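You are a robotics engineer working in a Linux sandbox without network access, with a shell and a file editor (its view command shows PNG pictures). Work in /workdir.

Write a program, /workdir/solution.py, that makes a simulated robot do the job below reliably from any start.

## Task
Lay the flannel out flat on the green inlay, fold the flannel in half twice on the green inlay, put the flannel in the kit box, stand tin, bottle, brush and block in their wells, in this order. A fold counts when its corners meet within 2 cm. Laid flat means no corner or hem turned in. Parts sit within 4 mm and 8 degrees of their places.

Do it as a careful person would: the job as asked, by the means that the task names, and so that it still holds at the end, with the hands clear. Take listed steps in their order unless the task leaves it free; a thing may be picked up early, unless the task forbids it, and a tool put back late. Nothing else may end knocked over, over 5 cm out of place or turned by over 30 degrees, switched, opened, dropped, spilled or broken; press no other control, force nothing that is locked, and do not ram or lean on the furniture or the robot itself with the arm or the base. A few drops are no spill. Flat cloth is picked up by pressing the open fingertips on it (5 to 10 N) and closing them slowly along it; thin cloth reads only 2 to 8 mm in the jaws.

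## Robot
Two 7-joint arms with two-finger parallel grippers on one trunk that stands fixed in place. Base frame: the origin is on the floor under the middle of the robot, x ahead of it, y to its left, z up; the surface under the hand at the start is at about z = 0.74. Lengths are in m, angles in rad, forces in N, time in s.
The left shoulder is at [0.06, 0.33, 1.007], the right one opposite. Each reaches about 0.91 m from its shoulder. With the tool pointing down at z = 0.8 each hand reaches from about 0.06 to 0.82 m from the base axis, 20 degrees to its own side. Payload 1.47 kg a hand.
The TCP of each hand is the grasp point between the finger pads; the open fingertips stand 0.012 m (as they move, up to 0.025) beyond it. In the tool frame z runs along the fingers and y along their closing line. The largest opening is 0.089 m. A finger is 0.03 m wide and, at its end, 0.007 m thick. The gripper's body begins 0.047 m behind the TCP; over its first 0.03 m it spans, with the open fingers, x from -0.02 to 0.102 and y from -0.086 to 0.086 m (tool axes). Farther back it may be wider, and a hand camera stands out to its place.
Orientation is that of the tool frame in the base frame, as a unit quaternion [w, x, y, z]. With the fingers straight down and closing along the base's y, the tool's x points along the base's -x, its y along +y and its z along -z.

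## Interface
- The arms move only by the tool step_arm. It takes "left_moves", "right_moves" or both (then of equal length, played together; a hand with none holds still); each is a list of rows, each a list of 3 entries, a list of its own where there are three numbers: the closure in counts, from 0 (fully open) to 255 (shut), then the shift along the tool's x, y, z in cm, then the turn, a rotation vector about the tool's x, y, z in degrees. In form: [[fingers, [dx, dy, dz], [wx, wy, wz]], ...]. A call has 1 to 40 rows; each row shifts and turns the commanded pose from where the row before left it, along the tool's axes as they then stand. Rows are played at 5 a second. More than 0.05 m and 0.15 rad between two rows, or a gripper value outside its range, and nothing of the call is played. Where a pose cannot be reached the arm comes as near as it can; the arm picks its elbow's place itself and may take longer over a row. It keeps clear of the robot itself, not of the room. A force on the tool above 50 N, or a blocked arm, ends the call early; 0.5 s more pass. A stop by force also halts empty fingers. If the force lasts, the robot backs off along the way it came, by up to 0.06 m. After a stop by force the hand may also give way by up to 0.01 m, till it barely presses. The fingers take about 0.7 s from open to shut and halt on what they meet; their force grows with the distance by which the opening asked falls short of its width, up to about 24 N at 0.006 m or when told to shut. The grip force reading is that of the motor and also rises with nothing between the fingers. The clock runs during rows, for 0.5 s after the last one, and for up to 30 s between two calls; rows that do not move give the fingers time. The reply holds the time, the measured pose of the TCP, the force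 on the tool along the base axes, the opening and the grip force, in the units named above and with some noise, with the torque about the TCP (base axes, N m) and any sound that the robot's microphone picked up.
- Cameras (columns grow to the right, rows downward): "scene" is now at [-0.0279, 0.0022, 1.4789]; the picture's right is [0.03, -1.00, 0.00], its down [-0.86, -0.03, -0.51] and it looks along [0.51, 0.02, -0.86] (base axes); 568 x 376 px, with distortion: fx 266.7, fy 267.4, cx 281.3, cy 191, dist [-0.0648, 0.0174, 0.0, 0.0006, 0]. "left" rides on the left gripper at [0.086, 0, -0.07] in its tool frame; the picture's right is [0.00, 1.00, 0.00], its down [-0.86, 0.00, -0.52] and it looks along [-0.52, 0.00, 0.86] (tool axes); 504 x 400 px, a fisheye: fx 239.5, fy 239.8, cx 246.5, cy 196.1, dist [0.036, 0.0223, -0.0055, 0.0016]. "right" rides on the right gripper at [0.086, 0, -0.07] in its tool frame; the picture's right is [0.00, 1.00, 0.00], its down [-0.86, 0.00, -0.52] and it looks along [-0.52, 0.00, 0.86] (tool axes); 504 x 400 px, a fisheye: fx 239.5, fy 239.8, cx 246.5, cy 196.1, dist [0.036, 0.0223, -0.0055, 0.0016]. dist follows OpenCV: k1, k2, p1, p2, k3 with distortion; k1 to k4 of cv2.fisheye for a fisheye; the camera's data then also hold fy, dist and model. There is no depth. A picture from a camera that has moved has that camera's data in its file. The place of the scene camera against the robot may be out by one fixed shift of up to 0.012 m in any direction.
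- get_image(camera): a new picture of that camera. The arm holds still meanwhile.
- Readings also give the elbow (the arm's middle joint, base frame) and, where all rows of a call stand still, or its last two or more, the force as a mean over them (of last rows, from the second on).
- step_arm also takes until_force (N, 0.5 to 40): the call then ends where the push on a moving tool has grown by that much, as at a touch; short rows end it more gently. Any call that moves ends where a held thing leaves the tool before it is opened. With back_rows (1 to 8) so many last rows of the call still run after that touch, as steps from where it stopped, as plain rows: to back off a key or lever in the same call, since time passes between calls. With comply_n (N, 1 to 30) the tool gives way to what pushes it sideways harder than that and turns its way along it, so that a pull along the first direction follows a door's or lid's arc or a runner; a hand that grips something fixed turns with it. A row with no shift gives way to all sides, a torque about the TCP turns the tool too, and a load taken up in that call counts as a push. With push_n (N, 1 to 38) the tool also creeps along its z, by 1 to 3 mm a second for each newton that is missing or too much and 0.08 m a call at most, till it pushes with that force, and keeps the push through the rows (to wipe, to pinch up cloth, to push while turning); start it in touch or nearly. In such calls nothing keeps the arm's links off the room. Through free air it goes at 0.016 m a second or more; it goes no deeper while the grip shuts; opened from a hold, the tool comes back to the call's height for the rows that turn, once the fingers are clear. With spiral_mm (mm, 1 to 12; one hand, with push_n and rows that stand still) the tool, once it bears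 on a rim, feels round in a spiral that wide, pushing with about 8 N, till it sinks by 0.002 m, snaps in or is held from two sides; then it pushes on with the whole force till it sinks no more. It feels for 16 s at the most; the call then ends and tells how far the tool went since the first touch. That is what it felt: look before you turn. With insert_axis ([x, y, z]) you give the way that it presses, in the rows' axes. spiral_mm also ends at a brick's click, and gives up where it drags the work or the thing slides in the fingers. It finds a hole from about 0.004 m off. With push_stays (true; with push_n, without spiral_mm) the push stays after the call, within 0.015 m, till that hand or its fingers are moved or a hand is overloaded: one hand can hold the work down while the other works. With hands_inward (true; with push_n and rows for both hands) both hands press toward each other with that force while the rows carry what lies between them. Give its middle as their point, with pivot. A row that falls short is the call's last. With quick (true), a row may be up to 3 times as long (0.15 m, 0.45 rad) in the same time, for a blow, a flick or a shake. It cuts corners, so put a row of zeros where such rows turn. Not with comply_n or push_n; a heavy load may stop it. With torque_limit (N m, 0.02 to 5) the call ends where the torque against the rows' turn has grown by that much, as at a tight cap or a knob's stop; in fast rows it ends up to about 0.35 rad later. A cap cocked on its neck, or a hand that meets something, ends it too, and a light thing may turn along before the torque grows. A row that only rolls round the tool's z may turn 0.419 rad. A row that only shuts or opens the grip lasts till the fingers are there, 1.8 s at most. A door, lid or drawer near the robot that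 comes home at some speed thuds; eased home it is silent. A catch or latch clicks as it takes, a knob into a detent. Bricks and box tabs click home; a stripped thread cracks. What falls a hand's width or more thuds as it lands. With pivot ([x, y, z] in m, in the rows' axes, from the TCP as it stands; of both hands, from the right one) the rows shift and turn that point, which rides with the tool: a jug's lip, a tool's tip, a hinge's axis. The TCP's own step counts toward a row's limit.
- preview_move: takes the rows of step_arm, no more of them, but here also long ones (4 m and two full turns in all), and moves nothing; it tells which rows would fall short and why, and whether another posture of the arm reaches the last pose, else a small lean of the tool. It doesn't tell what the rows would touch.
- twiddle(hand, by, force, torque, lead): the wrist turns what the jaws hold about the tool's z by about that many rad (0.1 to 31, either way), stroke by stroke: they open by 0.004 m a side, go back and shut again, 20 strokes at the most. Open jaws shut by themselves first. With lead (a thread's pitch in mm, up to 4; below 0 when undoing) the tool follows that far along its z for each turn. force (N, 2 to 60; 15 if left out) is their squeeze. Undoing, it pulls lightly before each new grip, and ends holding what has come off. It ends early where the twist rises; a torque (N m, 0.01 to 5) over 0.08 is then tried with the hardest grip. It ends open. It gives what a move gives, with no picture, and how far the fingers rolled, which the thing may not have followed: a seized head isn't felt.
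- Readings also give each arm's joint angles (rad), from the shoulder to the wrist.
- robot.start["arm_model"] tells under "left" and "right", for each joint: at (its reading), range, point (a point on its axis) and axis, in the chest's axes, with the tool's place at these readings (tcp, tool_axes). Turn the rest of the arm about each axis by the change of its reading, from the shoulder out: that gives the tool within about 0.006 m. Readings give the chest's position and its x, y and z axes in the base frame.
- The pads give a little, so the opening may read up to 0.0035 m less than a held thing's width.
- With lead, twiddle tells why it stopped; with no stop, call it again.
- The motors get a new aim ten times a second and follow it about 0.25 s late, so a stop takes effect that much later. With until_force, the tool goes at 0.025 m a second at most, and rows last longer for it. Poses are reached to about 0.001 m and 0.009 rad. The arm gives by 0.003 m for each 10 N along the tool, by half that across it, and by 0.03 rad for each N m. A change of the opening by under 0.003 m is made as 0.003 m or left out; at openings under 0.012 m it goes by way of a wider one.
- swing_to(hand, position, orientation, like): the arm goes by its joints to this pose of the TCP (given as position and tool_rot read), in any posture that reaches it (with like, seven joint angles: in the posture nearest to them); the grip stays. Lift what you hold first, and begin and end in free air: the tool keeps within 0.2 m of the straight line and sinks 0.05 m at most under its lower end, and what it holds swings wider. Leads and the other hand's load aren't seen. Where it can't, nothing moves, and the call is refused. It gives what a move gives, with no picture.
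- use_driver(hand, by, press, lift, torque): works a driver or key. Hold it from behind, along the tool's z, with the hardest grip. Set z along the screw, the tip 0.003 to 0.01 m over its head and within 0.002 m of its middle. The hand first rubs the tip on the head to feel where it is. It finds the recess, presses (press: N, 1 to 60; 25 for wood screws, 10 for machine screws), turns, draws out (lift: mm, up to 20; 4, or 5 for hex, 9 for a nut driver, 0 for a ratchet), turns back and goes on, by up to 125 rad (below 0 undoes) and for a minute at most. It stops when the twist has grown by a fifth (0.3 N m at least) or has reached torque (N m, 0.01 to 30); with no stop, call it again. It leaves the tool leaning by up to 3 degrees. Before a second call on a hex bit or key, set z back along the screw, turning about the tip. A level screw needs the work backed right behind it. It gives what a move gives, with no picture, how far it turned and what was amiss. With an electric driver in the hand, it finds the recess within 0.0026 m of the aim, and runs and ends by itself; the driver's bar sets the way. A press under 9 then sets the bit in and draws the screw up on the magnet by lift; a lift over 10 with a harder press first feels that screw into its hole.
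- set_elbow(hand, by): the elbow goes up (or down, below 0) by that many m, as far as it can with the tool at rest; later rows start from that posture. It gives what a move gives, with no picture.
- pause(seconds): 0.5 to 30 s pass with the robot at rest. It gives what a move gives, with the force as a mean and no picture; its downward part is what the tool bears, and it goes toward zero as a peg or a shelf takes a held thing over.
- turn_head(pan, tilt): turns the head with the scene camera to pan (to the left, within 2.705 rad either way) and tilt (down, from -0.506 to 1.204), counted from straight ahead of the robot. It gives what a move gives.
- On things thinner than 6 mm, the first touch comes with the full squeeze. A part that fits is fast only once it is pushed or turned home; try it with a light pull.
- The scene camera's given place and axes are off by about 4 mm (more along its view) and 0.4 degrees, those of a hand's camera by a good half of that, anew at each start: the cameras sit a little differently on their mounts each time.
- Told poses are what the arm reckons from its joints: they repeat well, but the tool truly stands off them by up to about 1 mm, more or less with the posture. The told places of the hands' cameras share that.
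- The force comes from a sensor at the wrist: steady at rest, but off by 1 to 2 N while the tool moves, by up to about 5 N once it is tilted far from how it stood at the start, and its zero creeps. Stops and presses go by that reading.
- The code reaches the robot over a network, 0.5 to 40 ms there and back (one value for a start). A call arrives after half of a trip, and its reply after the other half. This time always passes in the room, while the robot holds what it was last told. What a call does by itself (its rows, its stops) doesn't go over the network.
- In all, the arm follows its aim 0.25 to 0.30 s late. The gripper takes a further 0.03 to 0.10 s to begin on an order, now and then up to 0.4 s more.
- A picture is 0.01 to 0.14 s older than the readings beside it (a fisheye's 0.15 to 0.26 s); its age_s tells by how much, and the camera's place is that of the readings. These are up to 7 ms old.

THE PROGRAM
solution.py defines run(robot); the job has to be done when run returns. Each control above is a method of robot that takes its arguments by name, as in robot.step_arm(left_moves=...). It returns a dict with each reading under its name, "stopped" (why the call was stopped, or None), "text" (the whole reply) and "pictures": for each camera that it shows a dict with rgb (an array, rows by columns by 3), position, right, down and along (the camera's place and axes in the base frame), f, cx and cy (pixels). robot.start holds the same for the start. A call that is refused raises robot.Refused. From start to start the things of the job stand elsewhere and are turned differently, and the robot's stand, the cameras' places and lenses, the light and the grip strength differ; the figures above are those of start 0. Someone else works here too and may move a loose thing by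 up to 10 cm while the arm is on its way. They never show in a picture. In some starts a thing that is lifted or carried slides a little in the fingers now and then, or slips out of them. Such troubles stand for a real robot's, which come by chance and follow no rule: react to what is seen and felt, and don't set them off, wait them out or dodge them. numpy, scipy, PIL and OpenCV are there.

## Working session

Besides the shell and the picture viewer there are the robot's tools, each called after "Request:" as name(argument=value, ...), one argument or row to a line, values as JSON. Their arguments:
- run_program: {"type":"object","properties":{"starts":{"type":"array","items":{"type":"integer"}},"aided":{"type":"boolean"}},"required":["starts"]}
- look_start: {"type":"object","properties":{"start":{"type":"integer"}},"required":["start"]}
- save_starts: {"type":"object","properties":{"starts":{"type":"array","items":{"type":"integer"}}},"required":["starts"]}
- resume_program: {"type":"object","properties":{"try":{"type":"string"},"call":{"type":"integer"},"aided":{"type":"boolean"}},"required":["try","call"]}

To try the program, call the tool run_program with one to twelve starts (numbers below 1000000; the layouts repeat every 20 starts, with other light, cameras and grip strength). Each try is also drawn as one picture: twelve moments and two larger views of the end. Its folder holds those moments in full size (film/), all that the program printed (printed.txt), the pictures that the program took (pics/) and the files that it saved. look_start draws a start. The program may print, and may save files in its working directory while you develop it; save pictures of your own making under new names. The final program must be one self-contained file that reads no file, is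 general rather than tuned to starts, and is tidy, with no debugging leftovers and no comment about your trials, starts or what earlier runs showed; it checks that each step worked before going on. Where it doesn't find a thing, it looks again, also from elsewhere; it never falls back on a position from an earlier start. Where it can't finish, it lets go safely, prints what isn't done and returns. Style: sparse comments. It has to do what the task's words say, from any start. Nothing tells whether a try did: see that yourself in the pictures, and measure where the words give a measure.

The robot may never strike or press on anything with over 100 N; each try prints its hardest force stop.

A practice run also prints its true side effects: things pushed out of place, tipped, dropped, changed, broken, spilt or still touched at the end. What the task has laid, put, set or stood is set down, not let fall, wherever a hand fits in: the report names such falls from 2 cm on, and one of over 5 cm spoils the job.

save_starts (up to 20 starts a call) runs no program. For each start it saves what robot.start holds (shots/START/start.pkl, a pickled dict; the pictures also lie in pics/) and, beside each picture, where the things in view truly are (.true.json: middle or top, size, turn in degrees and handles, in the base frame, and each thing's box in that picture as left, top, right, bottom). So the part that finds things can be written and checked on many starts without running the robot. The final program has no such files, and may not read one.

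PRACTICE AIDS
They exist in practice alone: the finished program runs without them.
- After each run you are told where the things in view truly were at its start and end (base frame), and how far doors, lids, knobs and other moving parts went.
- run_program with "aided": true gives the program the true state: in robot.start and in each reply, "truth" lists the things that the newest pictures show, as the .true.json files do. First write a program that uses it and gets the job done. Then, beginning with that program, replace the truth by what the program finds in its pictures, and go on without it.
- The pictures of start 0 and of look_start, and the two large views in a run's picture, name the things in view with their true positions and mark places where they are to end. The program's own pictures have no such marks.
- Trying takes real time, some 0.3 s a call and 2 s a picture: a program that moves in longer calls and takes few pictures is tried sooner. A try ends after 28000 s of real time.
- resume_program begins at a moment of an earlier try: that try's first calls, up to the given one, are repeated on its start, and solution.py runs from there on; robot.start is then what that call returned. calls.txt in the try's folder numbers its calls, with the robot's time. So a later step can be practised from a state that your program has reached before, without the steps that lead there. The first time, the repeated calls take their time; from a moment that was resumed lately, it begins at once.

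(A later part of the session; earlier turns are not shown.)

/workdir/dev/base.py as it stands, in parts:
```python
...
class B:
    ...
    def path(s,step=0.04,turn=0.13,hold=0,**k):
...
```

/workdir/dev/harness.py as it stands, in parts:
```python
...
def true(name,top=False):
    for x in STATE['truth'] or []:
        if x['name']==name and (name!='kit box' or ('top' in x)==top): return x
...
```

```bash
cd /workdir; cat src/40_table.py src/50_cloth.py dev/harness.py mk.sh show.sh dev/off.py
```

```text
class Grid:
    """A plan view of the table: cell (i, j) lies at origin + cell * (i, j)."""

    def __init__(self, low, high, cell):
        self.origin, self.cell = np.array(low[:2], float), cell
        self.shape = tuple(np.ceil((np.array(high[:2]) - self.origin) / cell).astype(int))
        self.xy = self.world(np.stack(np.indices(self.shape), -1))

    def world(self, ij):
        return self.origin + self.cell * np.asarray(ij, float)

    def index(self, xy):
        return (np.asarray(xy)[..., :2] - self.origin) / self.cell

    def warp(self, cam, image, z, fill=0.0):
        px = cam.project(np.dstack([self.xy, np.full(self.shape, z)])).astype(np.float32)
        return cv2.remap(image.astype(np.float32), px[..., 0], px[..., 1], cv2.INTER_LINEAR,
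                         borderMode=cv2.BORDER_CONSTANT, borderValue=(fill,) * 4)

    def read(self, plan, xy):
        ij = self.index(xy)
        return ndimage.map_coordinates(plan.astype(np.float32), np.moveaxis(ij, -1, 0), order=1)

    def outline(self, mask):
        found, _ = cv2.findContours(mask.astype(np.uint8), cv2.RETR_EXTERNAL, cv2.CHAIN_APPROX_NONE)
        return self.world(max(found, key=cv2.contourArea)[:, 0, ::-1])


def disc(radius):
    r = int(np.ceil(radius))
    return (np.hypot(*np.mgrid[-r:r + 1, -r:r + 1]) <= radius + 0.01).astype(np.uint8)


def grow(mask, radius):
    return cv2.dilate(mask.astype(np.uint8), disc(radius)) > 0


def shrink(mask, radius):
    return cv2.erode(mask.astype(np.uint8), disc(radius)) > 0


def largest(mask):
    labels, n = ndimage.label(mask)
    if n == 0:
        return mask
    return labels == 1 + np.argmax(np.bincount(labels.ravel())[1:])


def tints(cam, balance=(0.0, 0.0), blur=0.7):
    """Per pixel: log red/green and log blue/green less a camera's cast, and the brightness."""
    rgb = cv2.GaussianBlur(cam.rgb.astype(np.float32), (0, 0), blur)
    logs = np.log(rgb + 4)
    return logs[..., 0] - logs[..., 1] - balance[0], logs[..., 2] - logs[..., 1] - balance[1], rgb.max(-1)


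def own_gripper(cam, opening):
    """The pixels of a hand camera that its gripper or the lens' rim may cover."""
    rows, cols = np.indices((cam.h, cam.w))
    hidden = np.hypot(cols - cam.c[0], rows - cam.c[1]) > 1.1 * cam.f[0]
    if not cam.fisheye:
        return np.zeros_like(hidden)
    half = 0.5 * opening / 0.0887
    side = np.abs(cols - cam.c[0])
    below = rows - cam.c[1]
    finger = (below > 12 + 25 * half) & (side > 165 * half - 14) & (side < 185 * half + 26 + 0.9 * (below - 20))
    return hidden | finger | (below > 118)


class Table:
    """The table top with the green inlay, and each camera's colour cast measured on the inlay."""

    def __init__(self, rig):
        self.rig = rig
        self.z = 0.74
        self.balance = {}

    def weigh(self, cam, camera):
        red, blue, value = tints(cam, blur=2.0)
        usable = (value > 50) & ~cam.hidden
        if camera in HANDS:
            xy = cam.on_plane(np.moveaxis(np.indices((cam.h, cam.w))[::-1], 0, -1), self.z)[..., :2]
            usable &= np.all((xy > self.low) & (xy < self.high), -1)
        if usable.sum() > 3000:
            green = largest(usable & (red < np.percentile(red[usable], 2) + 0.06))
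            self.balance[camera] = (float(np.median(red[green])), float(np.median(blue[green])))

    def read(self, cam, camera):
        cam.hidden = own_gripper(cam, self.rig.width(camera) if camera in HANDS else 0.0)
        if camera not in self.balance:
            self.weigh(cam, camera)
        cam.red, cam.blue, cam.value = tints(cam, self.balance.get(camera, self.balance['scene']))
        return cam

    def look(self, camera):
        return self.read(self.rig.look(camera), camera)

    def survey(self, cam):
        """Find the inlay and the table's right end, where the wall stands, in a scene picture."""
        grid = Grid((0.1, -1.0), (1.2, 0.8), 0.004)
        green = grid.warp(cam, (np.abs(cam.red) < 0.09) & (np.abs(cam.blue) < 0.1) & (cam.value > 40), self.z) > 0.5
        green = largest(grow(shrink(green, 2), 2))
        if green.sum() * grid.cell ** 2 < 0.08:
            return False
        points = grid.xy[green]
        low, high = points.min(0), points.max(0)
        if np.any(high - low < 0.42) or np.any(high - low > 0.56):
            return False
        self.low, self.high, self.mid = low, high, (low + high) / 2
        wood = grid.warp(cam, (cam.red > 0.33) & (cam.blue < -0.18), self.z) > 0.5
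        wood = shrink(wood, 2) & (np.abs(grid.xy[..., 0] - self.mid[0]) < 0.26)
        self.rig.wall = float(np.percentile(grid.xy[wood][:, 1], 0.2)) - 0.02
        self.grid = Grid(self.low - (0.06, 0.10), self.high + (0.12, 0.22), 0.002)
        return True


SIDE = 0.30
TIP = 0.025


class Shape:
    """The flannel's silhouette on the table, with its pointed places."""

    def __init__(self, grid, mask):
        self.grid, self.mask = grid, mask
        self.area = mask.sum() * grid.cell ** 2
        self.mid = grid.xy[mask].mean(0)
        line = ndimage.gaussian_filter1d(grid.outline(mask), 1.0, axis=0, mode='wrap')
        if np.sum(line[:, 0] * np.roll(line[:, 1], -1) - line[:, 1] * np.roll(line[:, 0], -1)) < 0:
            line = line[::-1]
        arc = np.r_[0, np.cumsum(np.linalg.norm(np.diff(line, axis=0, append=line[:1]), axis=1))]
        even = np.arange(0, arc[-1], 0.002)
        self.line = np.stack([np.interp(even, arc, np.r_[c, c[0]]) for c in line.T], -1)

    def cover(self, xy, radius):
        offsets = self.grid.cell * (np.argwhere(disc(radius / self.grid.cell)) - np.ceil(radius / self.grid.cell))
        return float(self.grid.read(self.mask, xy + offsets).mean())

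    def tips(self, widest=140):
        """Convex vertices as (place, inward direction, angle)."""
        a, b = np.roll(self.line, 11, 0) - self.line, np.roll(self.line, -11, 0) - self.line
        angle = np.degrees(np.arctan2(b[:, 0] * a[:, 1] - b[:, 1] * a[:, 0], np.sum(a * b, 1))) % 360
        peaks = np.flatnonzero((angle == ndimage.minimum_filter1d(angle, 19, mode='wrap')) & (angle < widest))
        return [(self.line[i], unit(unit(a[i]) + unit(b[i])), angle[i]) for i in peaks]

    def pinch_near(self, xy, closing, opening, share=0.6):
        """The pinch nearest to a place at which both fingertips stand on cloth."""
        steps = np.arange(-0.06, 0.0601, 0.002)
        spots = xy + np.stack(np.meshgrid(steps, steps), -1).reshape(-1, 2)
        pad = np.array([u * across(closing) + v * closing for u in np.linspace(-0.014, 0.014, 8) for v in (-0.002, 0.002)])
        stand = [self.grid.read(self.mask, spots[:, None] + pad + s * (opening / 2 + 0.003) * closing).mean(1)
                 for s in (-1, 1)]
        cost = np.linalg.norm(spots - xy, axis=1) + 0.3 * np.maximum(share - np.minimum(*stand), 0)
        return spots[np.argmin(cost)]


def cloth_plan(table, cam):
    """Plan views of where a picture shows the flannel, and of where it can tell."""
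    grid = table.grid
    sure = (cam.blue < -0.52) & (cam.red > 0.2) & (cam.red < 0.56) & (cam.value > 25) & ~cam.hidden
    likely = (cam.red > 0.19) & (cam.blue < -0.2) & (cam.value > 12)
    sure = grid.warp(cam, sure, table.z) > 0.5
    likely = grid.warp(cam, likely, table.z) > 0.5
    on_inlay = np.all((grid.xy > table.low + 0.02) & (grid.xy < table.high - 0.02), -1)
    sure = largest(grow(shrink(sure, 1), 2)) & sure
    mask = sure | (likely & on_inlay & grow(sure, 5))
    mask = ndimage.binary_fill_holes(shrink(grow(mask, 1.5), 1.5))
    return largest(mask), grid.warp(cam, cam.hidden, table.z, 1.0) < 0.5



import time, pickle, os
LOG=open('log.txt','w')
def log(*a):
    print(*[np.round(x,3).tolist() if isinstance(x,np.ndarray) else (round(x,4) if isinstance(x,float) else x) for x in a],file=LOG,flush=True)
SIG={0: [0.3876, 0.0573, 1.0599, 0.3857, -0.2556, 1.0872], 1: [0.3799, 0.0943, 1.0846, 0.4148, -0.2048, 1.0568], 2: [0.4628, -0.0019, 1.0597, 0.3746, -0.272, 1.0838], 3: [0.4435, 0.131, 0.9928, 0.4373, -0.3595, 1.0657], 4: [0.5456, 0.023, 1.0247, 0.4425, -0.3324, 1.0427], 5: [0.458, 0.0667, 1.0228, 0.4466, -0.4063, 1.0471], 6: [0.459, 0.1976, 1.0661, 0.4168, -0.201, 1.0218], 7: [0.4353, 0.1566, 1.0369, 0.4126, -0.2095, 1.0839], 8: [0.5431, 0.2445, 0.9837, 0.4229, -0.1883, 1.0356], 9: [0.4124, 0.2106, 1.0703, 0.4273, -0.1774, 1.0203], 10: [0.4446, 0.128, 1.0173, 0.4519, -0.3261, 0.9855], 11: [0.3824, 0.0851, 1.0727, 0.4457, -0.3304, 0.9954], 12: [0.382, 0.0863, 1.0654, 0.4189, -0.1965, 1.0215], 13: [0.4242, 0.1855, 1.0547, 0.4494, -0.2082, 0.9867], 14: [0.4311, 0.1686, 1.0001, 0.5445, -0.2361, 0.9974], 15: [0.4528, 0.096, 1.0515, 0.4699, -0.4212, 1.0164], 16: [0.3804, 0.0925, 1.0735, 0.4689, -0.2561, 1.003], 17: [0.3783, 0.1026, 1.0764, 0.4141, -0.206, 1.0503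], 18: [0.445, 0.1275, 1.0225, 0.4028, -0.2274, 1.0442], 19: [0.4343, 0.158, 0.996, 0.4686, -0.256, 0.9996]}
def layout(robot):
    v=np.array(robot.start['left_position']+robot.start['right_position'])
    return min(SIG,key=lambda k:np.linalg.norm(v-SIG[k]))
STATE={'n':0,'truth':None,'tag':'','t0':time.time()}
_call=Rig.call
def call(self,name,**k):
    t=time.time(); STATE['n']+=1
    try: r=_call(self,name,**k)
    except self.robot.Refused as e:
        log('#',STATE['n'],name,'REFUSED',e); raise
    if r.get('truth'): STATE['truth']=r['truth']
    extra=[l for l in r['text'].split('head pan')[-1].split('\n')[1:] if not l.startswith('stopped')] if 'head pan' in r['text'] else ''
    hs=[h for h in HANDS if h+'_moves' in k or k.get('hand')==h]
    log('#',STATE['n'],name,k.get('camera',''),'t=%s'%r.get('t'),'(%.0f)'%(time.time()-t),(r.get('stopped') or '')[:110],extra or '',
        *['%s %s F%s w%s/%s'%(h[0],r[h+'_position'],r[h+'_force'],r[h+'_gripper_width'],r[h+'_finger_force']) for h in hs if h+'_position' in r])
    if name=='get_image':
        pickle.dump({'pic':r['pictures'][k['camera']],'cam':k['camera'],'truth':r.get('truth'),'last':{a:b for a,b in self.now.items() if a not in('pictures','arm_model')}},open('p%03d_%s.pkl'%(STATE['n'],STATE['tag'] or k['camera']),'wb'))
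    return r
Rig.call=call
_play=Rig.play
def play(self,poses,**k):
    why=_play(self,poses,**k)
    off={h:norm(self.place(h)-p[-1][0]) for h,p in poses.items()}
    if not why and max(off.values())>0.004 and not k.get('push_n'): log('   SHORT',{h:round(v,3) for h,v in off.items()},[l for l in self.now['text'].split('\n') if not l.startswith(('left_','right_','chest','head','t:'))],*[self.joints(h) for h in off])
    return why
Rig.play=play
def true(name,top=False):
    for x in STATE['truth'] or []:
        if x['name']==name and (name!='kit box' or ('top' in x)==top): return x
def corners(say=True):
    f=true('flannel')
    if f and say: log('   TRUE cloth',f['own_corners'],f['lies_open'],f['top_z'],{k:v for k,v in f.items() if k not in('own_corners','lies_open','top_z','name','corners','centre')})
    return f and np.array(f['own_corners'])
def snap(rig,cam,tag):
    STATE['tag']=tag; c=rig.look(cam); STATE['tag']=''; return c
def boot(robot,n):
    "rig and table at a resumed moment of start n"
    s=pickle.load(open('/workdir/shots/%d/start.pkl'%n,'rb'))
    robot.start.setdefault('arm_model',s['arm_model'])
    if 'left_position' not in robot.start: robot.start.update(robot.pause(seconds=0.5))
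    rig=Rig(robot); t=Table(rig); t.survey(t.read(Cam(s['pictures']['scene']),'scene')); STATE['truth']=robot.start.get('truth'); return rig,t
#!/bin/sh
cd /workdir; cat src/*.py dev/harness.py "$@" > solution.py; python3 -m py_compile solution.py; date
#!/bin/sh
# show.sh run cols scale
cd /workdir; date; cut -c1-${W:-210} runs/$1/log.txt | grep -v get_image | sed 's/step_arm  //; s/stopped in //'; python3 -c "
exec(open('/workdir/dev/off.py').read())
pksheet('/workdir/runs/$1/p*.pkl',${2:-4},${3:-0.8})"
import glob
for f in sorted(glob.glob('/workdir/src/*.py')): exec(open(f).read())
exec(open('/workdir/dev/tools.py').read().replace("exec(open('/workdir/dev/cam.py').read())",""))
class Fake:
    Refused=Exception
    def __init__(s,i): s.start=pickle.load(open(f'/workdir/shots/{i}/start.pkl','rb'))
    def get_image(s,camera): return {'pictures':s.start['pictures']}
def plan_img(grid,cam,z=0.74): return np.ascontiguousarray(np.clip(grid.warp(cam,cam.rgb,z),0,255).astype(np.uint8)[::-1,::-1,::-1])
def ppx(grid,xy):
    ij=grid.index(xy); return (int(round(grid.shape[1]-1-ij[1])),int(round(grid.shape[0]-1-ij[0])))
def plans(pattern,cols,G=None,scale=1,path='/tmp/a.png',tags=None):
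    "ortho views of saved pictures with true corners"
    ims=[];lb=[]
    for run in sorted(glob.glob(pattern),key=lambda s:int(s.split('start')[-1])):
        n=int(run.split('start')[-1]); g=np.array(truth(n%20)['green inlay']['top'][:2]); grid=Grid(g-[0.27,0.27],g+[0.25,0.29],0.002); row=[]
        for f,d in pk(run+'/p*.pkl'):
            tag=f.split('_')[-1][:-4]
            if tags and not any(tag.startswith(x) for x in tags): continue
            c=Cam(d['pic']); im=plan_img(grid,c)
            if tag=='taut': im=cv2.resize(c.rgb[:,60:460,::-1],grid.shape[::-1])
            else:
              for x in d['truth'] or []:
                if x['name']=='flannel':
                    for k,p in enumerate(x['own_corners']): cv2.circle(im,ppx(grid,p),4,(0,0,255),1); cv2.putText(im,str(k),np.add(ppx(grid,p),4),0,0.4,(255,0,0))
            row.append((im,f.split('start')[1][:-4] if tag!='start' else str(n)))
        row=row[:cols]; row+=[(np.zeros((9,9,3),np.uint8),'')]*(cols-len(row))
        ims+=[r[0] for r in row]; lb+=[r[1] for r in row]
    return ims,lb
```

```bash
cd /workdir; for e in e5 e6 e9 e10 e11; do echo "=== $e"; cat dev/$e.py; done; cat dev/tools.py
```

```text
=== e5
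def run(robot):
    STATE['truth']=robot.start['truth']; L=layout(robot); rig=Rig(robot); t=Table(rig)
    t.survey(t.read(Cam(robot.start['pictures']['scene']),'scene')); G=t.mid; T=t.z
    W,SH,NR=[(0.03,0.6,2),(0.04,0.6,3),(0.03,0.9,0),(0.03,0.9,3)][L%4]; log('variant',W,SH,NR)
    def parkway(h):
        p=at([G[0]-0.06,G[1]+(0.27 if h=='left' else -0.27)],T+0.24); return (p,rig.easy(h,p,90))
    def overview(h,xy,tag):
        p=at(xy+[0,0.03],T+0.35); o='right' if h=='left' else 'left'
        ways={h:[(p,rig.easy(h,p,90),0.03)]}
        if rig.opening[o]>0: ways[o]=[parkway(o)]
        rig.fly(ways); STATE['tag']=tag; cam=t.look(h); corners()
        return Shape(t.grid,cloth_plan(t,cam)[0])
    def refine(shape,h,tip):
        STATE['tag']='close'; m,known=cloth_plan(t,t.look(h))
        near=known&(np.linalg.norm(t.grid.xy-tip,axis=-1)<0.09)
        s=Shape(t.grid,largest(np.where(near,m,shape.mask)))
        c=min(s.tips(),key=lambda c:norm(c[0]-tip))
        return s,(c[0] if norm(c[0]-tip)<0.03 else tip)
    def pinch(shape,spots):
        "spots: hand -> (tip, heading)"
        R={h:rig.easy(h,at(p,T+0.03),hd,toward(hd)) for h,(p,hd) in spots.items()}
        ok=rig.fly({h:[(at(p,T+0.11),R[h],W)] for h,(p,hd) in spots.items()})
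        if not ok: log('NOT THERE'); return False
        P={}
        for h,(p,hd) in spots.items():
            shape,p=refine(shape,h,p); P[h]=shape.pinch_near(p,across(toward(hd)),W,SH)
            C=corners(False); k=np.argmin(np.linalg.norm(C[:,:2]-p,axis=1)); log('   tip',h,p,'corner',k,norm(C[k,:2]-p),'inset',norm(P[h]-p),'lean',aim_of(R[h])[1])
        todo=list(spots)
        for attempt in range(3):
            tipz=lambda h: at(P[h],T+0.004)-TIP*R[h][:,2]+UP*0.015*abs(R[h][2,0])
            rig.move({h:[(tipz(h)+UP*0.03,R[h],W),(tipz(h),None)] for h in todo},step=0.03)
            rows=[W,W]+list(np.linspace(W,0.014,NR+1)[1:])+[0,0]
            rig.call('step_arm',push_n=7,**{h+'_moves':[[counts(w),[0,0,0],[0,0,0]] for w in rows] for h in todo})
            for h in todo: rig.opening[h]=0.0
            rig.move({h:[(rig.place(h)+UP*0.015,None)] for h in todo})
            log('   PINCH',attempt,{h:rig.width(h) for h in todo})
            todo=[h for h in todo if rig.width(h)<0.0012]
            if not todo: return True
            for h in todo: P[h]=P[h]+0.008*unit(shape.mid-P[h])
        return False
    def release(hands,d):
        rig.move({h:[(None,None,0.025),(rig.place(h)+at(d*0.02,0.02),None),(rig.place(h)+at(d*0.03,0.1),None)] for h in hands})
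    def stretch_lay(span):
        x0,y=G[0]-0.21,G[1]+0.0
        e=bearing(rig.place('left')-rig.place('right')); hd={h:90+wrap(aim_of(rig.axes(h))[0]-e) for h in HANDS}; sg={'left':1,'right':-1}
        def way(x,s,z): return {h:(p,rig.easy(h,p,hd[h])) for h in HANDS for p in [at([x,y+sg[h]*s/2],T+z)]}
        def along(L): return {h:[w[h] for w in L] for h in HANDS}
        s=max(0.17,span-0.02)
        ways=along([{h:(rig.place(h)+UP*0.12,None) for h in HANDS},way(x0,s,0.39)])
        log('   gap',rig.rehearse(rig.route(ways))[0])
        if rig.move(ways,step=0.04): return False
        why=rig.move(along([way(x0,0.45,0.39)]),step=0.02,until_force=2.0); corners(); snap(rig,'scene','taut')
        if why and 'left the tool' in why: return False
        s=norm(rig.place('left')-rig.place('right'))-0.008; log('   span',span,s)
        rig.move(along([way(x0-0.02,s,0.33),way(x0+0.10,s,0.20),way(x0+0.23,s,0.08),way(x0+0.34,s,0.032)]),step=0.035)
        return True
    shape=overview('left',G,'start')
    for n in range(2):
        tips=shape.tips()
        tip,inw,ang=min(tips,key=lambda c:shape.cover(c[0],0.05)+0.05*sum(0<norm(c[0]-o[0])<0.07 for o in tips)) if n==0 else max(tips,key=lambda c:norm(c[0]-A))
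        az=rig.azimuth('left',tip); hd=bearing(-inw); flip=0
        if abs(wrap(hd-az))>160: hd+=180; flip=180
        if not pinch(shape,{'left':(tip,hd)}): return
        a=G+[-0.17,-0.16]; d=toward(58); hd=58+flip
        pts=[at(a,T+0.47),at(a+d*0.40,T+0.07),at(a+d*0.47,T+0.036)]
        rig.move({'left':[(rig.place('left')+UP*0.15,None)]+[(p,rig.easy('left',p,hd)) for p in pts]},step=0.04)
        A=rig.place('left')[:2]
        p=at(A-d*0.31+[0,-0.05],T+0.27); rig.fly({'right':[(p,rig.easy('right',p,-60),0.03)]})
        STATE['tag']='cone'; shape=Shape(t.grid,cloth_plan(t,t.look('right'))[0]); corners()
        rs=[norm(c[0]-A) for c in shape.tips(150)]; log('   radii',np.array(rs))
        if max(rs)>0.36: break
        release(['left'],d); shape=overview('left',G,'again')
    c=min(shape.tips(150),key=lambda c:abs(norm(c[0]-A)-0.285)*2+shape.cover(c[0],0.04))
    e=bearing(A-c[0])
    if not pinch(shape,{'right':(c[0],e)}): return
    span=norm(rig.place('left')-rig.place('right'))
    for n in range(3):
        stretch_lay(span); release(HANDS,toward(0))
        shape=overview('left',G+[-0.03,0],'laid%d'%n)
        if n==2 or true('flannel')['lies_open']>0.97: break
        tips=[c for c in shape.tips(125)]
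        def cost(a,b):
            m=(a[0]+b[0])/2
            return abs(norm(a[0]-b[0])-SIDE)*3+m[0]*1.5+abs(a[2]-90)/200+abs(b[2]-90)/200+(norm(a[0]-b[0])<0.19)
        a,b=min([(a,b) for a in tips for b in tips if a[0][1]>b[0][1]],key=lambda ab:cost(*ab))
        e=bearing(a[0]-b[0]); log('   pair',a[0],b[0],norm(a[0]-b[0]))
        hl=e if abs(wrap(e-rig.azimuth('left',a[0])))<160 else e+180
        if not pinch(shape,{'left':(a[0],hl),'right':(b[0],e)}): return
        span=norm(rig.place('left')-rig.place('right'))
=== e6
def run(robot):
    rig,t=boot(robot,8); G=t.mid; T=t.z; sg={'left':1,'right':-1}
    def overview(tag):
        p=at(G+[-0.11,0],T+0.36); q=at(G+[-0.1,-0.27],T+0.24)
        rig.fly({'left':[(p,aim(0,(13,0)),0.03)],'right':[(q,aim(0),0.03)]}); snap(rig,'left',tag); return corners()
    def spots(a,b,mid,ins,side=0.014):
        e=unit(a-b); n=across(e); n*=np.sign(n@(mid-a))
        return {'left':a-e*side+n*ins,'right':b+e*side+n*ins},bearing(e),n
    def pinch(P,hd,W):
        R={h:rig.easy(h,at(P[h],T+0.03),hd,toward(hd)) for h in P}
        rig.fly({h:[(at(P[h],T+0.11),R[h],W)] for h in P})
        tipz=lambda h: at(P[h],T+0.004)-TIP*R[h][:,2]+UP*0.015*abs(R[h][2,0])
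        rig.move({h:[(tipz(h)+UP*0.03,R[h],W),(tipz(h),None)] for h in P},step=0.03)
        snap(rig,'right','down')
        rig.call('step_arm',push_n=7,**{h+'_moves':[[counts(w),[0,0,0],[0,0,0]] for w in [W,W,0,0]] for h in P})
        for h in P: rig.opening[h]=0.0
        rig.move({h:[(rig.place(h)+UP*0.015,None)] for h in P})
        snap(rig,'right','pinched'); corners()
    snap(rig,'left','x'); C=corners()[:,:2]
    o=np.argsort(C[:,0]); near=sorted(o[:2],key=lambda k:-C[k,1]); W=0.03
    P,hd,n=spots(C[near[0]],C[near[1]],C.mean(0),0.020); pinch(P,hd,W)
    s=norm(rig.place('left')-rig.place('right')); x1=G[0]+0.12; y=G[1]
    def along(L): return {h:[(p,rig.easy(h,p,90)) for x,z in L for p in [at([x,y+sg[h]*s/2],T+z)]] for h in HANDS}
    rig.move(along([(x1-0.2,0.2),(x1-0.1,0.36),(x1,0.35)]),step=0.04); corners(); snap(rig,'scene','taut')
    rig.move(along([(x1-0.01,0.30),(x1-0.11,0.19),(x1-0.22,0.08),(x1-0.31,0.032)]),step=0.035); corners(); snap(rig,'right','laid')
    rig.call('step_arm',push_n=5,**{h+'_moves':[[counts(w),(rig.axes(h).T@[dx,0,0]).tolist(),[0,0,0]] for w,dx in [(0,0),(0,0),(0.014,-0.7),(0.022,-0.4),(0.03,-0.4),(0.038,-0.4),(0.038,0)]] for h in HANDS})
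    for h in HANDS: rig.opening[h]=0.038
    snap(rig,'right','open'); corners()
    rig.move({h:[(rig.place(h)+[0.0,0,0.08],None)] for h in HANDS}); snap(rig,'right','up')
    C=overview('flat')[:,:2]
    o=np.argsort(C[:,0]); near=sorted(o[:2],key=lambda k:-C[k,1]); far=sorted(o[2:],key=lambda k:-C[k,1])
    P,hd,n=spots(C[far[0]],C[far[1]],C.mean(0),0.005); Q,hq,_=spots(C[near[0]],C[near[1]],C.mean(0),0.012); pinch(P,hd,W)
    us=np.linspace(0,1,9)[1:]; D=norm(P['left']-Q['left'])
    rig.move({h:[(at(P[h]+(Q[h]-P[h])*(1-np.cos(np.pi*u))/2,T+0.027+0.005*u+D*0.40*np.sin(np.pi*u)),aim(hd)) for u in us] for h in HANDS},step=0.03); corners()
    snap(rig,'right','over')
    rig.move({h:[(None,None,0.03)] for h in HANDS},rest=1); snap(rig,'right','open'); corners()
    rig.move({h:[(rig.place(h)+at(n*0.04,0),None)] for h in HANDS},step=0.015); snap(rig,'right','swept'); corners()
    rig.move({h:[(rig.place(h)+[0.0,0,0.08],None)] for h in HANDS}); snap(rig,'right','up')
    C=overview('fold')
=== e9
ONE=True
def run(robot):
    rig,t=boot(robot,8); G=t.mid; T=t.z; sg={'left':1,'right':-1}; W=0.04
    def overview(tag):
        p=at(G+[-0.16,0],T+0.22); q=at(G+[-0.1,-0.27],T+0.24)
        rig.fly({'left':[(p,aim(0,(13,0)),0.03)],'right':[(q,aim(0),0.03)]}); snap(rig,'left',tag); return corners()
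    def pinch(P,hd):
        R={h:aim(hd[h]) for h in P}
        rig.fly({h:[(at(P[h],T+0.08),R[h],W)] for h in P})
        rig.move({h:[(at(P[h],T+0.04),R[h]),(at(P[h],T+0.028),None)] for h in P},step=0.03)
        rig.call('step_arm',push_n=8,**{h+'_moves':[[counts(w),[0,0,0],[0,0,0]] for w in [W]*2+[0.027,0.014,0,0]] for h in P})
        for h in P: rig.opening[h]=0.0
    def lay(P,hd,d,tag,roll=30):
        rig.move({h:[(at(P[h],T+0.10),None),(at(P[h]-d*0.07,T+0.185),None)] for h in P},step=0.025,rest=1); corners(); snap(rig,'scene',tag+'up')
        rig.move({h:[(at(P[h]+d*(u-0.07),T+z),aim(hd[h],-d*roll*r)) for u,z,r in [(0.03,0.15,0),(0.10,0.085,0.3),(0.15,0.05,0.7),(0.185,0.036,1)]] for h in P},step=0.025); corners(); snap(rig,'right',tag+'laid')
        rig.move({h:[(None,None,0.02),(rig.place(h)+at(d*0.025,0.03),None),(rig.place(h)+at(d*0.03,0.08),None)] for h in P}); snap(rig,'right',tag+'free')
        return overview(tag)[:,:2]
    snap(rig,'left','x'); C=corners()[:,:2]
    o=np.argsort(C[:,0]); near=sorted(o[:2],key=lambda k:-C[k,1]); far=sorted(o[2:],key=lambda k:-C[k,1])
    a,b=(C[near[0]]+C[far[0]])/2,(C[near[1]]+C[far[1]])/2; e=unit(a-b)
    P={'left':a-0.013*e,'right':b+0.013*e}; hd={h:bearing(e) for h in P}; pinch(P,hd)
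    d=-across(e); C=lay(P,hd,d,'f1')
    a,b=(C[near[0]]+C[far[0]])/2,(C[near[1]]+C[far[1]])/2; e=unit(a-b); d=-across(e)
    P={'right':(a+b)/2+d*0.07}; hd={'right':bearing(d)}
    rig.fly({'left':[(at(G+[-0.1,0.3],T+0.24),aim(0))]})
    pinch(P,hd); lay(P,hd,-e,'f2')
=== e10
TESTS=[(0.04,15,3,0.5),(0.04,25,3,0.25),(0.06,15,0,0.75)]
def run(robot):
    rig,t=boot(robot,8); G=t.mid; T=t.z; h='right'
    snap(rig,'left','x'); C=corners()[:,:2]
    rig.fly({'left':[(at(G+[-0.1,0.3],T+0.24),aim(0))]})
    for W,F,NR,u in TESTS:
        C=corners(False)[:,:2]; a,b=C[0],C[1]; d=-across(unit(b-a)); P=a+(b-a)*u+d*0.012; R=aim(bearing(-d))
        rig.fly({h:[(at(P,T+0.08),R,W)]})
        rig.move({h:[(at(P,T+0.04),R),(at(P,T+0.028),None)]},step=0.03)
        rig.call('step_arm',push_n=F,**{h+'_moves':[[counts(w),[0,0,0],[0,0,0]] for w in [W]*2+list(np.linspace(W,0.0135,NR+1)[1:])+[0,0]]})
        rig.opening[h]=0.0
        rig.move({h:[(rig.place(h)+UP*0.04,None)]},step=0.015,rest=2); snap(rig,h,'up')
        log('RESULT',W,F,NR,rig.width(h)); corners()
        rig.move({h:[(at(P,T+0.028),R)]},step=0.012)
        rig.call('step_arm',push_n=6,**{h+'_moves':[[counts(w),[0,0,0],[0,0,0]] for w in [0.0]+list(np.linspace(0.014,W+0.004,4))+[W+0.004]]}); rig.opening[h]=W+0.004
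        rig.move({h:[(rig.place(h)+UP*0.06,None)]}); snap(rig,h,'after'); corners()
=== e11
def run(robot):
    rig,t=boot(robot,8); G=t.mid; T=t.z; W=0.04
    def tcp(xy,z,R): return at(xy,T+z)-TIP*R[:,2]-0.015*R[:,0]*np.clip(-R[2,0]*12,-1,1)
    def pinch(P,R,need,F=10):
        todo=list(P)
        for n in range(3):
            rig.move({h:[(tcp(P[h],0.02,R[h]),R[h],W),(tcp(P[h],0.003,R[h]),None)] for h in todo},step=0.03)
            rig.call('step_arm',push_n=F,**{h+'_moves':[[counts(w),[0,0,0],[0,0,0]] for w in [W]*2+[0.031,0.022,0.0135,0,0]] for h in todo})
            for h in todo: rig.opening[h]=0.0
            rig.move({h:[(rig.place(h)+UP*0.025,None)] for h in todo},rest=3)
            log('PINCH',{h:rig.width(h) for h in todo}); corners()
            todo=[h for h in todo if rig.width(h)<need[h]]
            if not todo or n==2: return
            rig.move({h:[(tcp(P[h],0.003,R[h]),R[h])] for h in todo},step=0.012)
            rig.call('step_arm',push_n=6,**{h+'_moves':[[counts(w),[0,0,0],[0,0,0]] for w in [0.0]+list(np.linspace(0.014,W+0.004,4))+[W+0.004]] for h in todo})
            for h in todo: rig.opening[h]=W+0.004
            rig.move({h:[(rig.place(h)+UP*0.02,None)] for h in todo})
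    def lay(P,R,d,tag,dz=0):
        rig.move({h:[(tcp(P[h]-d*0.07,0.165+dz,R[h]),R[h])] for h in P},step=0.025,rest=1); corners(); snap(rig,'scene',tag+'up')
        rig.move({h:[(tcp(P[h]+d*(u-0.07),z+dz,R[h]),None) for u,z in [(0.03,0.125),(0.10,0.06),(0.145,0.025),(0.165,0.007)]] for h in P},step=0.025); corners(); snap(rig,'right',tag+'laid')
        rig.move({h:[(None,None,0.016),(None,None),(rig.place(h)-rig.axes(h)[:,2]*0.06,None)] for h in P}); snap(rig,'right',tag+'free'); corners()
        return {h:P[h]+d*0.095 for h in P}
    snap(rig,'left','x'); C=corners()[:,:2]
    a,b=(C[1]+C[2])/2,(C[0]+C[3])/2; e=unit(a-b); d=-across(e); m=(a+b)/2
    P={'right':m+d*0.005,'left':m+d*(0.152-0.007)}; R={'right':aim(bearing(-d),d*12),'left':aim(bearing(d),-d*12)}
    for h in ('right','left'):
        ways={h:[(tcp(P[h]+e*(0.1 if h=='left' else -0.1),0.15,R[h]),R[h],W),(tcp(P[h],0.07,R[h]),R[h])]}
        if h=='right': ways['left']=[(at(G+[0,0.25],T+0.2),aim(0))]*2
        log('gap',rig.rehearse(rig.route(ways))[0]); rig.fly(ways)
    pinch(P,R,{'right':0.0026,'left':0.0012})
    rig.move({h:[(tcp(P[h],0.08,R[h]),None)] for h in P},step=0.025)
    end=lay(P,R,-e,'f2')
    p=at(G+[-0.12,0],T+0.2); q=at(G+[-0.1,-0.3],T+0.24)
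    rig.fly({'left':[(at(G+[0,0.25],T+0.2),aim(0))],'right':[(q,aim(0),0.03)]}); rig.fly({'left':[(p,aim(0,(13,0)),0.03)]}); snap(rig,'left','f2'); corners()
    rig.fly({'left':[(at(G+[0,0.25],T+0.2),aim(0))]})
    P={'right':(end['left']+end['right'])/2}; R={'right':aim(bearing(d))}
    rig.fly({'right':[(tcp(P['right'],0.08,R['right']),R['right'],W)]})
    pinch(P,R,{'right':0.0026})
    B=np.array([0.423,-0.146]); d2=toward(-87); R={'right':aim(3)}
    rig.move({'right':[(tcp(P['right']+e*0.05,0.12,R['right']),None),(tcp(P['right']+e*0.05,0.2,R['right']),None),(tcp(B-d2*0.09,0.2,R['right']),R['right'])]},step=0.025); corners()
    lay({'right':B-d2*0.02},R,d2,'box',0.006)
    rig.fly({'right':[(at(B+[-0.05,0],T+0.2),aim(0))]}); snap(rig,'right','end'); corners()
import sys,json,pickle,glob,os
import numpy as np, cv2
exec(open('/workdir/dev/cam.py').read())
def loadpic(path):
    path=path.replace('.png','')
    d=json.load(open(path+'.json')); d['rgb']=cv2.imread(path+'.png')[...,::-1].copy(); return d
def truth(i):
    T={}
    for cam in ['scene','left','right']:
        for t in json.load(open(f'/workdir/shots/{i}/pics/000_{cam}.true.json'))['things']:
            T.setdefault(t['name']+(' top' if 'top' in t and t['name']=='kit box' else ''),t)
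    return T
def ortho(c,x0,x1,y0,y1,res,z=0.74):
    X,Y=np.meshgrid(np.arange(x1,x0,-res),np.arange(y1,y0,-res),indexing='ij')
    uv=c.project(np.stack([X,Y,X*0+z],-1)).astype(np.float32)
    return cv2.remap(c.rgb,uv[...,0],uv[...,1],cv2.INTER_CUBIC)[...,::-1].copy()
def sheet(ims,cols,path,labels=None,scale=1):
    ims=[cv2.resize(i,None,fx=scale,fy=scale,interpolation=cv2.INTER_AREA if scale<1 else cv2.INTER_CUBIC) if scale!=1 else i.copy() for i in ims]
    h=max(i.shape[0] for i in ims); w=max(i.shape[1] for i in ims)
    rows=(len(ims)+cols-1)//cols
    out=np.zeros((rows*h,cols*w,3),np.uint8)
    for k,i in enumerate(ims):
        if i.ndim==2: i=cv2.cvtColor(i,cv2.COLOR_GRAY2BGR)
        if labels: cv2.putText(i,str(labels[k]),(3,14),0,0.5,(0,0,255),1,cv2.LINE_AA)
        out[k//cols*h:k//cols*h+i.shape[0],k%cols*w:k%cols*w+i.shape[1]]=i
    cv2.imwrite(path,out)
def pk(pattern):
    return [(f,pickle.load(open(f,'rb'))) for f in sorted(glob.glob(pattern))]
def pksheet(pattern,cols,scale=1,path='/tmp/a.png'):
    L=pk(pattern); sheet([d['pic']['rgb'][...,::-1] for f,d in L],cols,path,[f.split('start')[-1][:-4] for f,d in L],scale)
```

```bash
cd /workdir; python3 - <<'E'
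import json
d=json.load(open('shots/8/pics/000_scene.true.json')) if __import__('os').path.exists('shots/8/pics/000_scene.true.json') else None
print(json.dumps(d,indent=0)[:5000])
E
ls shots/8 shots/8/pics; W=200 ./show.sh 015_start8 4 0.8 | tail -40
```

```text
{
"time_s": 0.0,
"things": [
{
"name": "flannel",
"centre": [
0.505,
0.189,
0.755
],
"corners": [
[
0.374,
0.225,
0.754
],
[
0.357,
0.114,
0.741
],
[
0.637,
0.158,
0.741
],
[
0.549,
0.271,
0.741
]
],
"top_z": 0.783,
"own_corners": [
[
0.61,
0.185,
0.741
],
[
0.507,
0.177,
0.741
],
[
0.357,
0.114,
0.741
],
[
0.549,
0.271,
0.741
]
],
"lies_open": 0.3,
"box": [
240,
146,
286,
207
]
},
{
"name": "green inlay",
"top": [
0.52,
0.2,
0.74
],
"size": [
0.5,
0.48
],
"yaw": -90.0
},
{
"name": "kit box",
"top": [
0.423,
-0.146,
0.746
],
"size": [
0.2,
0.194
],
"yaw": -177.0
},
{
"name": "kit box",
"centre": [
0.425,
-0.179,
0.755
],
"size": [
0.212,
0.272,
0.03
],
"yaw": -177.0,
"tilt": 0,
"foot_top_z": [
0.74,
0.77
],
"box": [
322,
173,
408,
240
]
},
{
"name": "polish tin",
"centre": [
0.626,
-0.235,
0.763
],
"size": [
0.045,
0.045,
0.034
],
"yaw": 130.0,
"tilt": 0,
"foot_top_z": [
0.746,
0.78
],
"box": [
373,
154,
387,
168
]
},
{
"name": "cleaner bottle",
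"centre": [
0.721,
-0.258,
0.751
],
"size": [
0.022,
0.022,
0.072
],
"yaw": -88.0,
"tilt": 90,
"foot_top_z": [
0.735,
0.766
],
"box": [
381,
142,
387,
155
]
},
{
"name": "round brush",
"centre": [
0.633,
-0.134,
0.773
],
"size": [
0.034,
0.034,
0.054
],
"yaw": -20.0,
"tilt": 0,
"foot_top_z": [
0.746,
0.8
],
"box": [
348,
147,
359,
162
]
},
{
"name": "buffing block",
"centre": [
0.63,
-0.048,
0.776
],
"size": [
0.025,
0.025,
0.06
],
"yaw": 11.0,
"tilt": 0,
"foot_top_z": [
0.746,
0.806
],
"box": [
328,
143,
337,
158
]
},
{
"name": "small goods board",
"centre": [
0.644,
-0.16,
0.743
],
"size": [
0.25,
0.064,
0.006
],
"yaw": -88.0,
"tilt": 0,
"foot_top_z": [
0.74,
0.746
],
"box": [
327,
149,
391,
169
]
}
]
}
shots/8:
pics
start.pkl

shots/8/pics:
000_left.json
000_left.png
000_left.true.json
000_right.json
000_right.png
000_right.true.json
000_scene.json
000_scene.png
000_scene.true.json
# 14 t=157.4 (4)   l [0.528, 0.4539, 0.9399] F[0.0, -0.1, 0.0] w0.016/0.1 r [0.4311, -0.0961, 0.9796] F[0.3, 0.0, -0.3] w0.0296/0.1
# 15 t=159.2 (3)   l [0.4098, 0.2037, 0.9401] F[-0.1, -0.3, -0.1] w0.03/0.0
   TRUE cloth [[0.396, 0.247, 0.741], [0.397, 0.248, 0.742], [0.392, 0.246, 0.746], [0.402, 0.212, 0.74]] 0.26 0.772 {}
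# 17 t=161.6 (3)   l [0.5294, 0.4531, 0.9401] F[0.0, -0.2, 0.1] w0.03/0.0
# 18 t=163.2 (2)   r [0.4842, 0.1127, 0.8464] F[-0.1, -0.1, 0.1] w0.0408/0.1
# 19 t=164.5 (3)   r [0.4843, 0.1113, 0.7679] F[0.1, -0.1, 0.2] w0.0408/0.0
# 20 t=172.1 (55)   r [0.4869, 0.1138, 0.7666] F[-0.3, -2.0, 10.8] w0.006/4.8
# 21 t=173.5 (9)   r [0.4844, 0.1119, 0.7841] F[0.2, 0.0, 0.2] w0.0024/28.0
   SHORT {'right': 0.008} ["right joints allow a turn about the tool's z of: [2.793, -4.363]"] [0.634, 0.707, 0.209, 1.593, -0.171, 0.859, 0.826]
PINCH {'right': 0.0024}
   TRUE cloth [[0.398, 0.245, 0.742], [0.402, 0.246, 0.747], [0.399, 0.236, 0.749], [0.398, 0.209, 0.741]] 0.24 0.783 {}
# 22 t=174.4 (5)   r [0.484, 0.1117, 0.7675] F[0.0, -0.3, 0.5] w0.0024/27.7
# 23 t=177.0 (12)   r [0.4845, 0.1133, 0.7648] F[-0.2, -0.3, 5.2] w0.0444/0.9
# 24 t=177.9 (3)   r [0.484, 0.1122, 0.781] F[-0.1, 0.0, -0.1] w0.044/0.0
# 25 t=178.9 (3)   r [0.4844, 0.1118, 0.7691] F[0.1, -0.4, 0.1] w0.0404/0.1
# 26 t=184.1 (32)   r [0.4866, 0.1131, 0.7663] F[-0.2, -2.0, 10.1] w0.002/27.6
# 27 t=185.5 (8)   r [0.4835, 0.1122, 0.7837] F[0.0, 0.1, -0.3] w0.002/27.8
   SHORT {'right': 0.008} ["right joints allow a turn about the tool's z of: [2.793, -4.363]"] [0.642, 0.707, 0.202, 1.593, -0.173, 0.859, 0.834]
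PINCH {'right': 0.002}
   TRUE cloth [[0.398, 0.261, 0.742], [0.402, 0.261, 0.747], [0.396, 0.245, 0.749], [0.395, 0.227, 0.741]] 0.25 0.77 {}
# 28 t=186.4 (5)   r [0.485, 0.112, 0.7684] F[-0.1, -0.1, 0.2] w0.002/27.8
# 29 t=189.2 (13)   r [0.4851, 0.1134, 0.7643] F[0.3, -0.2, 4.8] w0.0452/0.4
# 30 t=190.0 (4)   r [0.4843, 0.1107, 0.7804] F[0.3, -0.2, -0.4] w0.0448/0.1
   SHORT {'right': 0.005} ["right joints allow a turn about the tool's z of: [2.793, -4.363]"] [0.648, 0.71, 0.195, 1.597, -0.176, 0.853, 0.838]
# 31 t=191.0 (2)   r [0.4847, 0.1136, 0.7695] F[-0.1, 0.2, -0.2] w0.0408/0.0
# 32 t=193.5 (12)   r [0.486, 0.1164, 0.7662] F[-0.6, 0.7, 9.4] w0.002/27.7
# 33 t=194.9 (7)   r [0.4843, 0.1134, 0.7832] F[0.0, 0.1, -0.1] w0.002/28.0
   SHORT {'right': 0.009} ["right joints allow a turn about the tool's z of: [2.793, -4.363]"] [0.646, 0.707, 0.199, 1.593, -0.169, 0.852, 0.827]
PINCH {'right': 0.002}
   TRUE cloth [[0.401, 0.268, 0.742], [0.406, 0.267, 0.747], [0.398, 0.248, 0.749], [0.397, 0.234, 0.741]] 0.26 0.77 {}
# 34 t=199.3 (33)   r [0.4188, -0.0565, 0.9657] F[-0.2, 0.2, -0.3] w0.002/27.9
   TRUE cloth [[0.46, 0.038, 0.741], [0.461, 0.04, 0.743], [0.352, -0.044, 0.795], [0.373, -0.082, 0.794]] 0.12 0.952 {}
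# 35 t=200.5 (6)   r [0.4183, -0.0551, 0.9356] F[0.0, -0.2, 0.2] w0.002/27.4
   TRUE cloth [[0.463, 0.039, 0.741], [0.465, 0.043, 0.745], [0.354, -0.043, 0.764], [0.378, -0.085, 0.765]] 0.14 0.922 {}
# 37 t=203.5 (18)   r [0.4261, -0.2215, 0.7783] F[0.0, -0.1, 0.1] w0.002/28.0
   TRUE cloth [[0.483, 0.013, 0.741], [0.471, 0.015, 0.765], [0.342, -0.083, 0.749], [0.368, -0.096, 0.747]] 0.31 0.795 {}
# 39 t=205.1 (7)   r [0.4259, -0.2221, 0.8385] F[0.1, 0.0, -0.4] w0.016/0.0
   TRUE cloth [[0.482, 0.012, 0.741], [0.471, 0.015, 0.762], [0.342, -0.084, 0.749], [0.368, -0.097, 0.747]] 0.32 0.793 {}
# 41 t=206.3 (2)   r [0.3729, -0.1455, 0.9397] F[0.0, 0.0, -0.1] w0.0156/0.0
   TRUE cloth [[0.482, 0.012, 0.741], [0.471, 0.015, 0.762], [0.342, -0.084, 0.749], [0.368, -0.097, 0.747]] 0.32 0.793 {}
```

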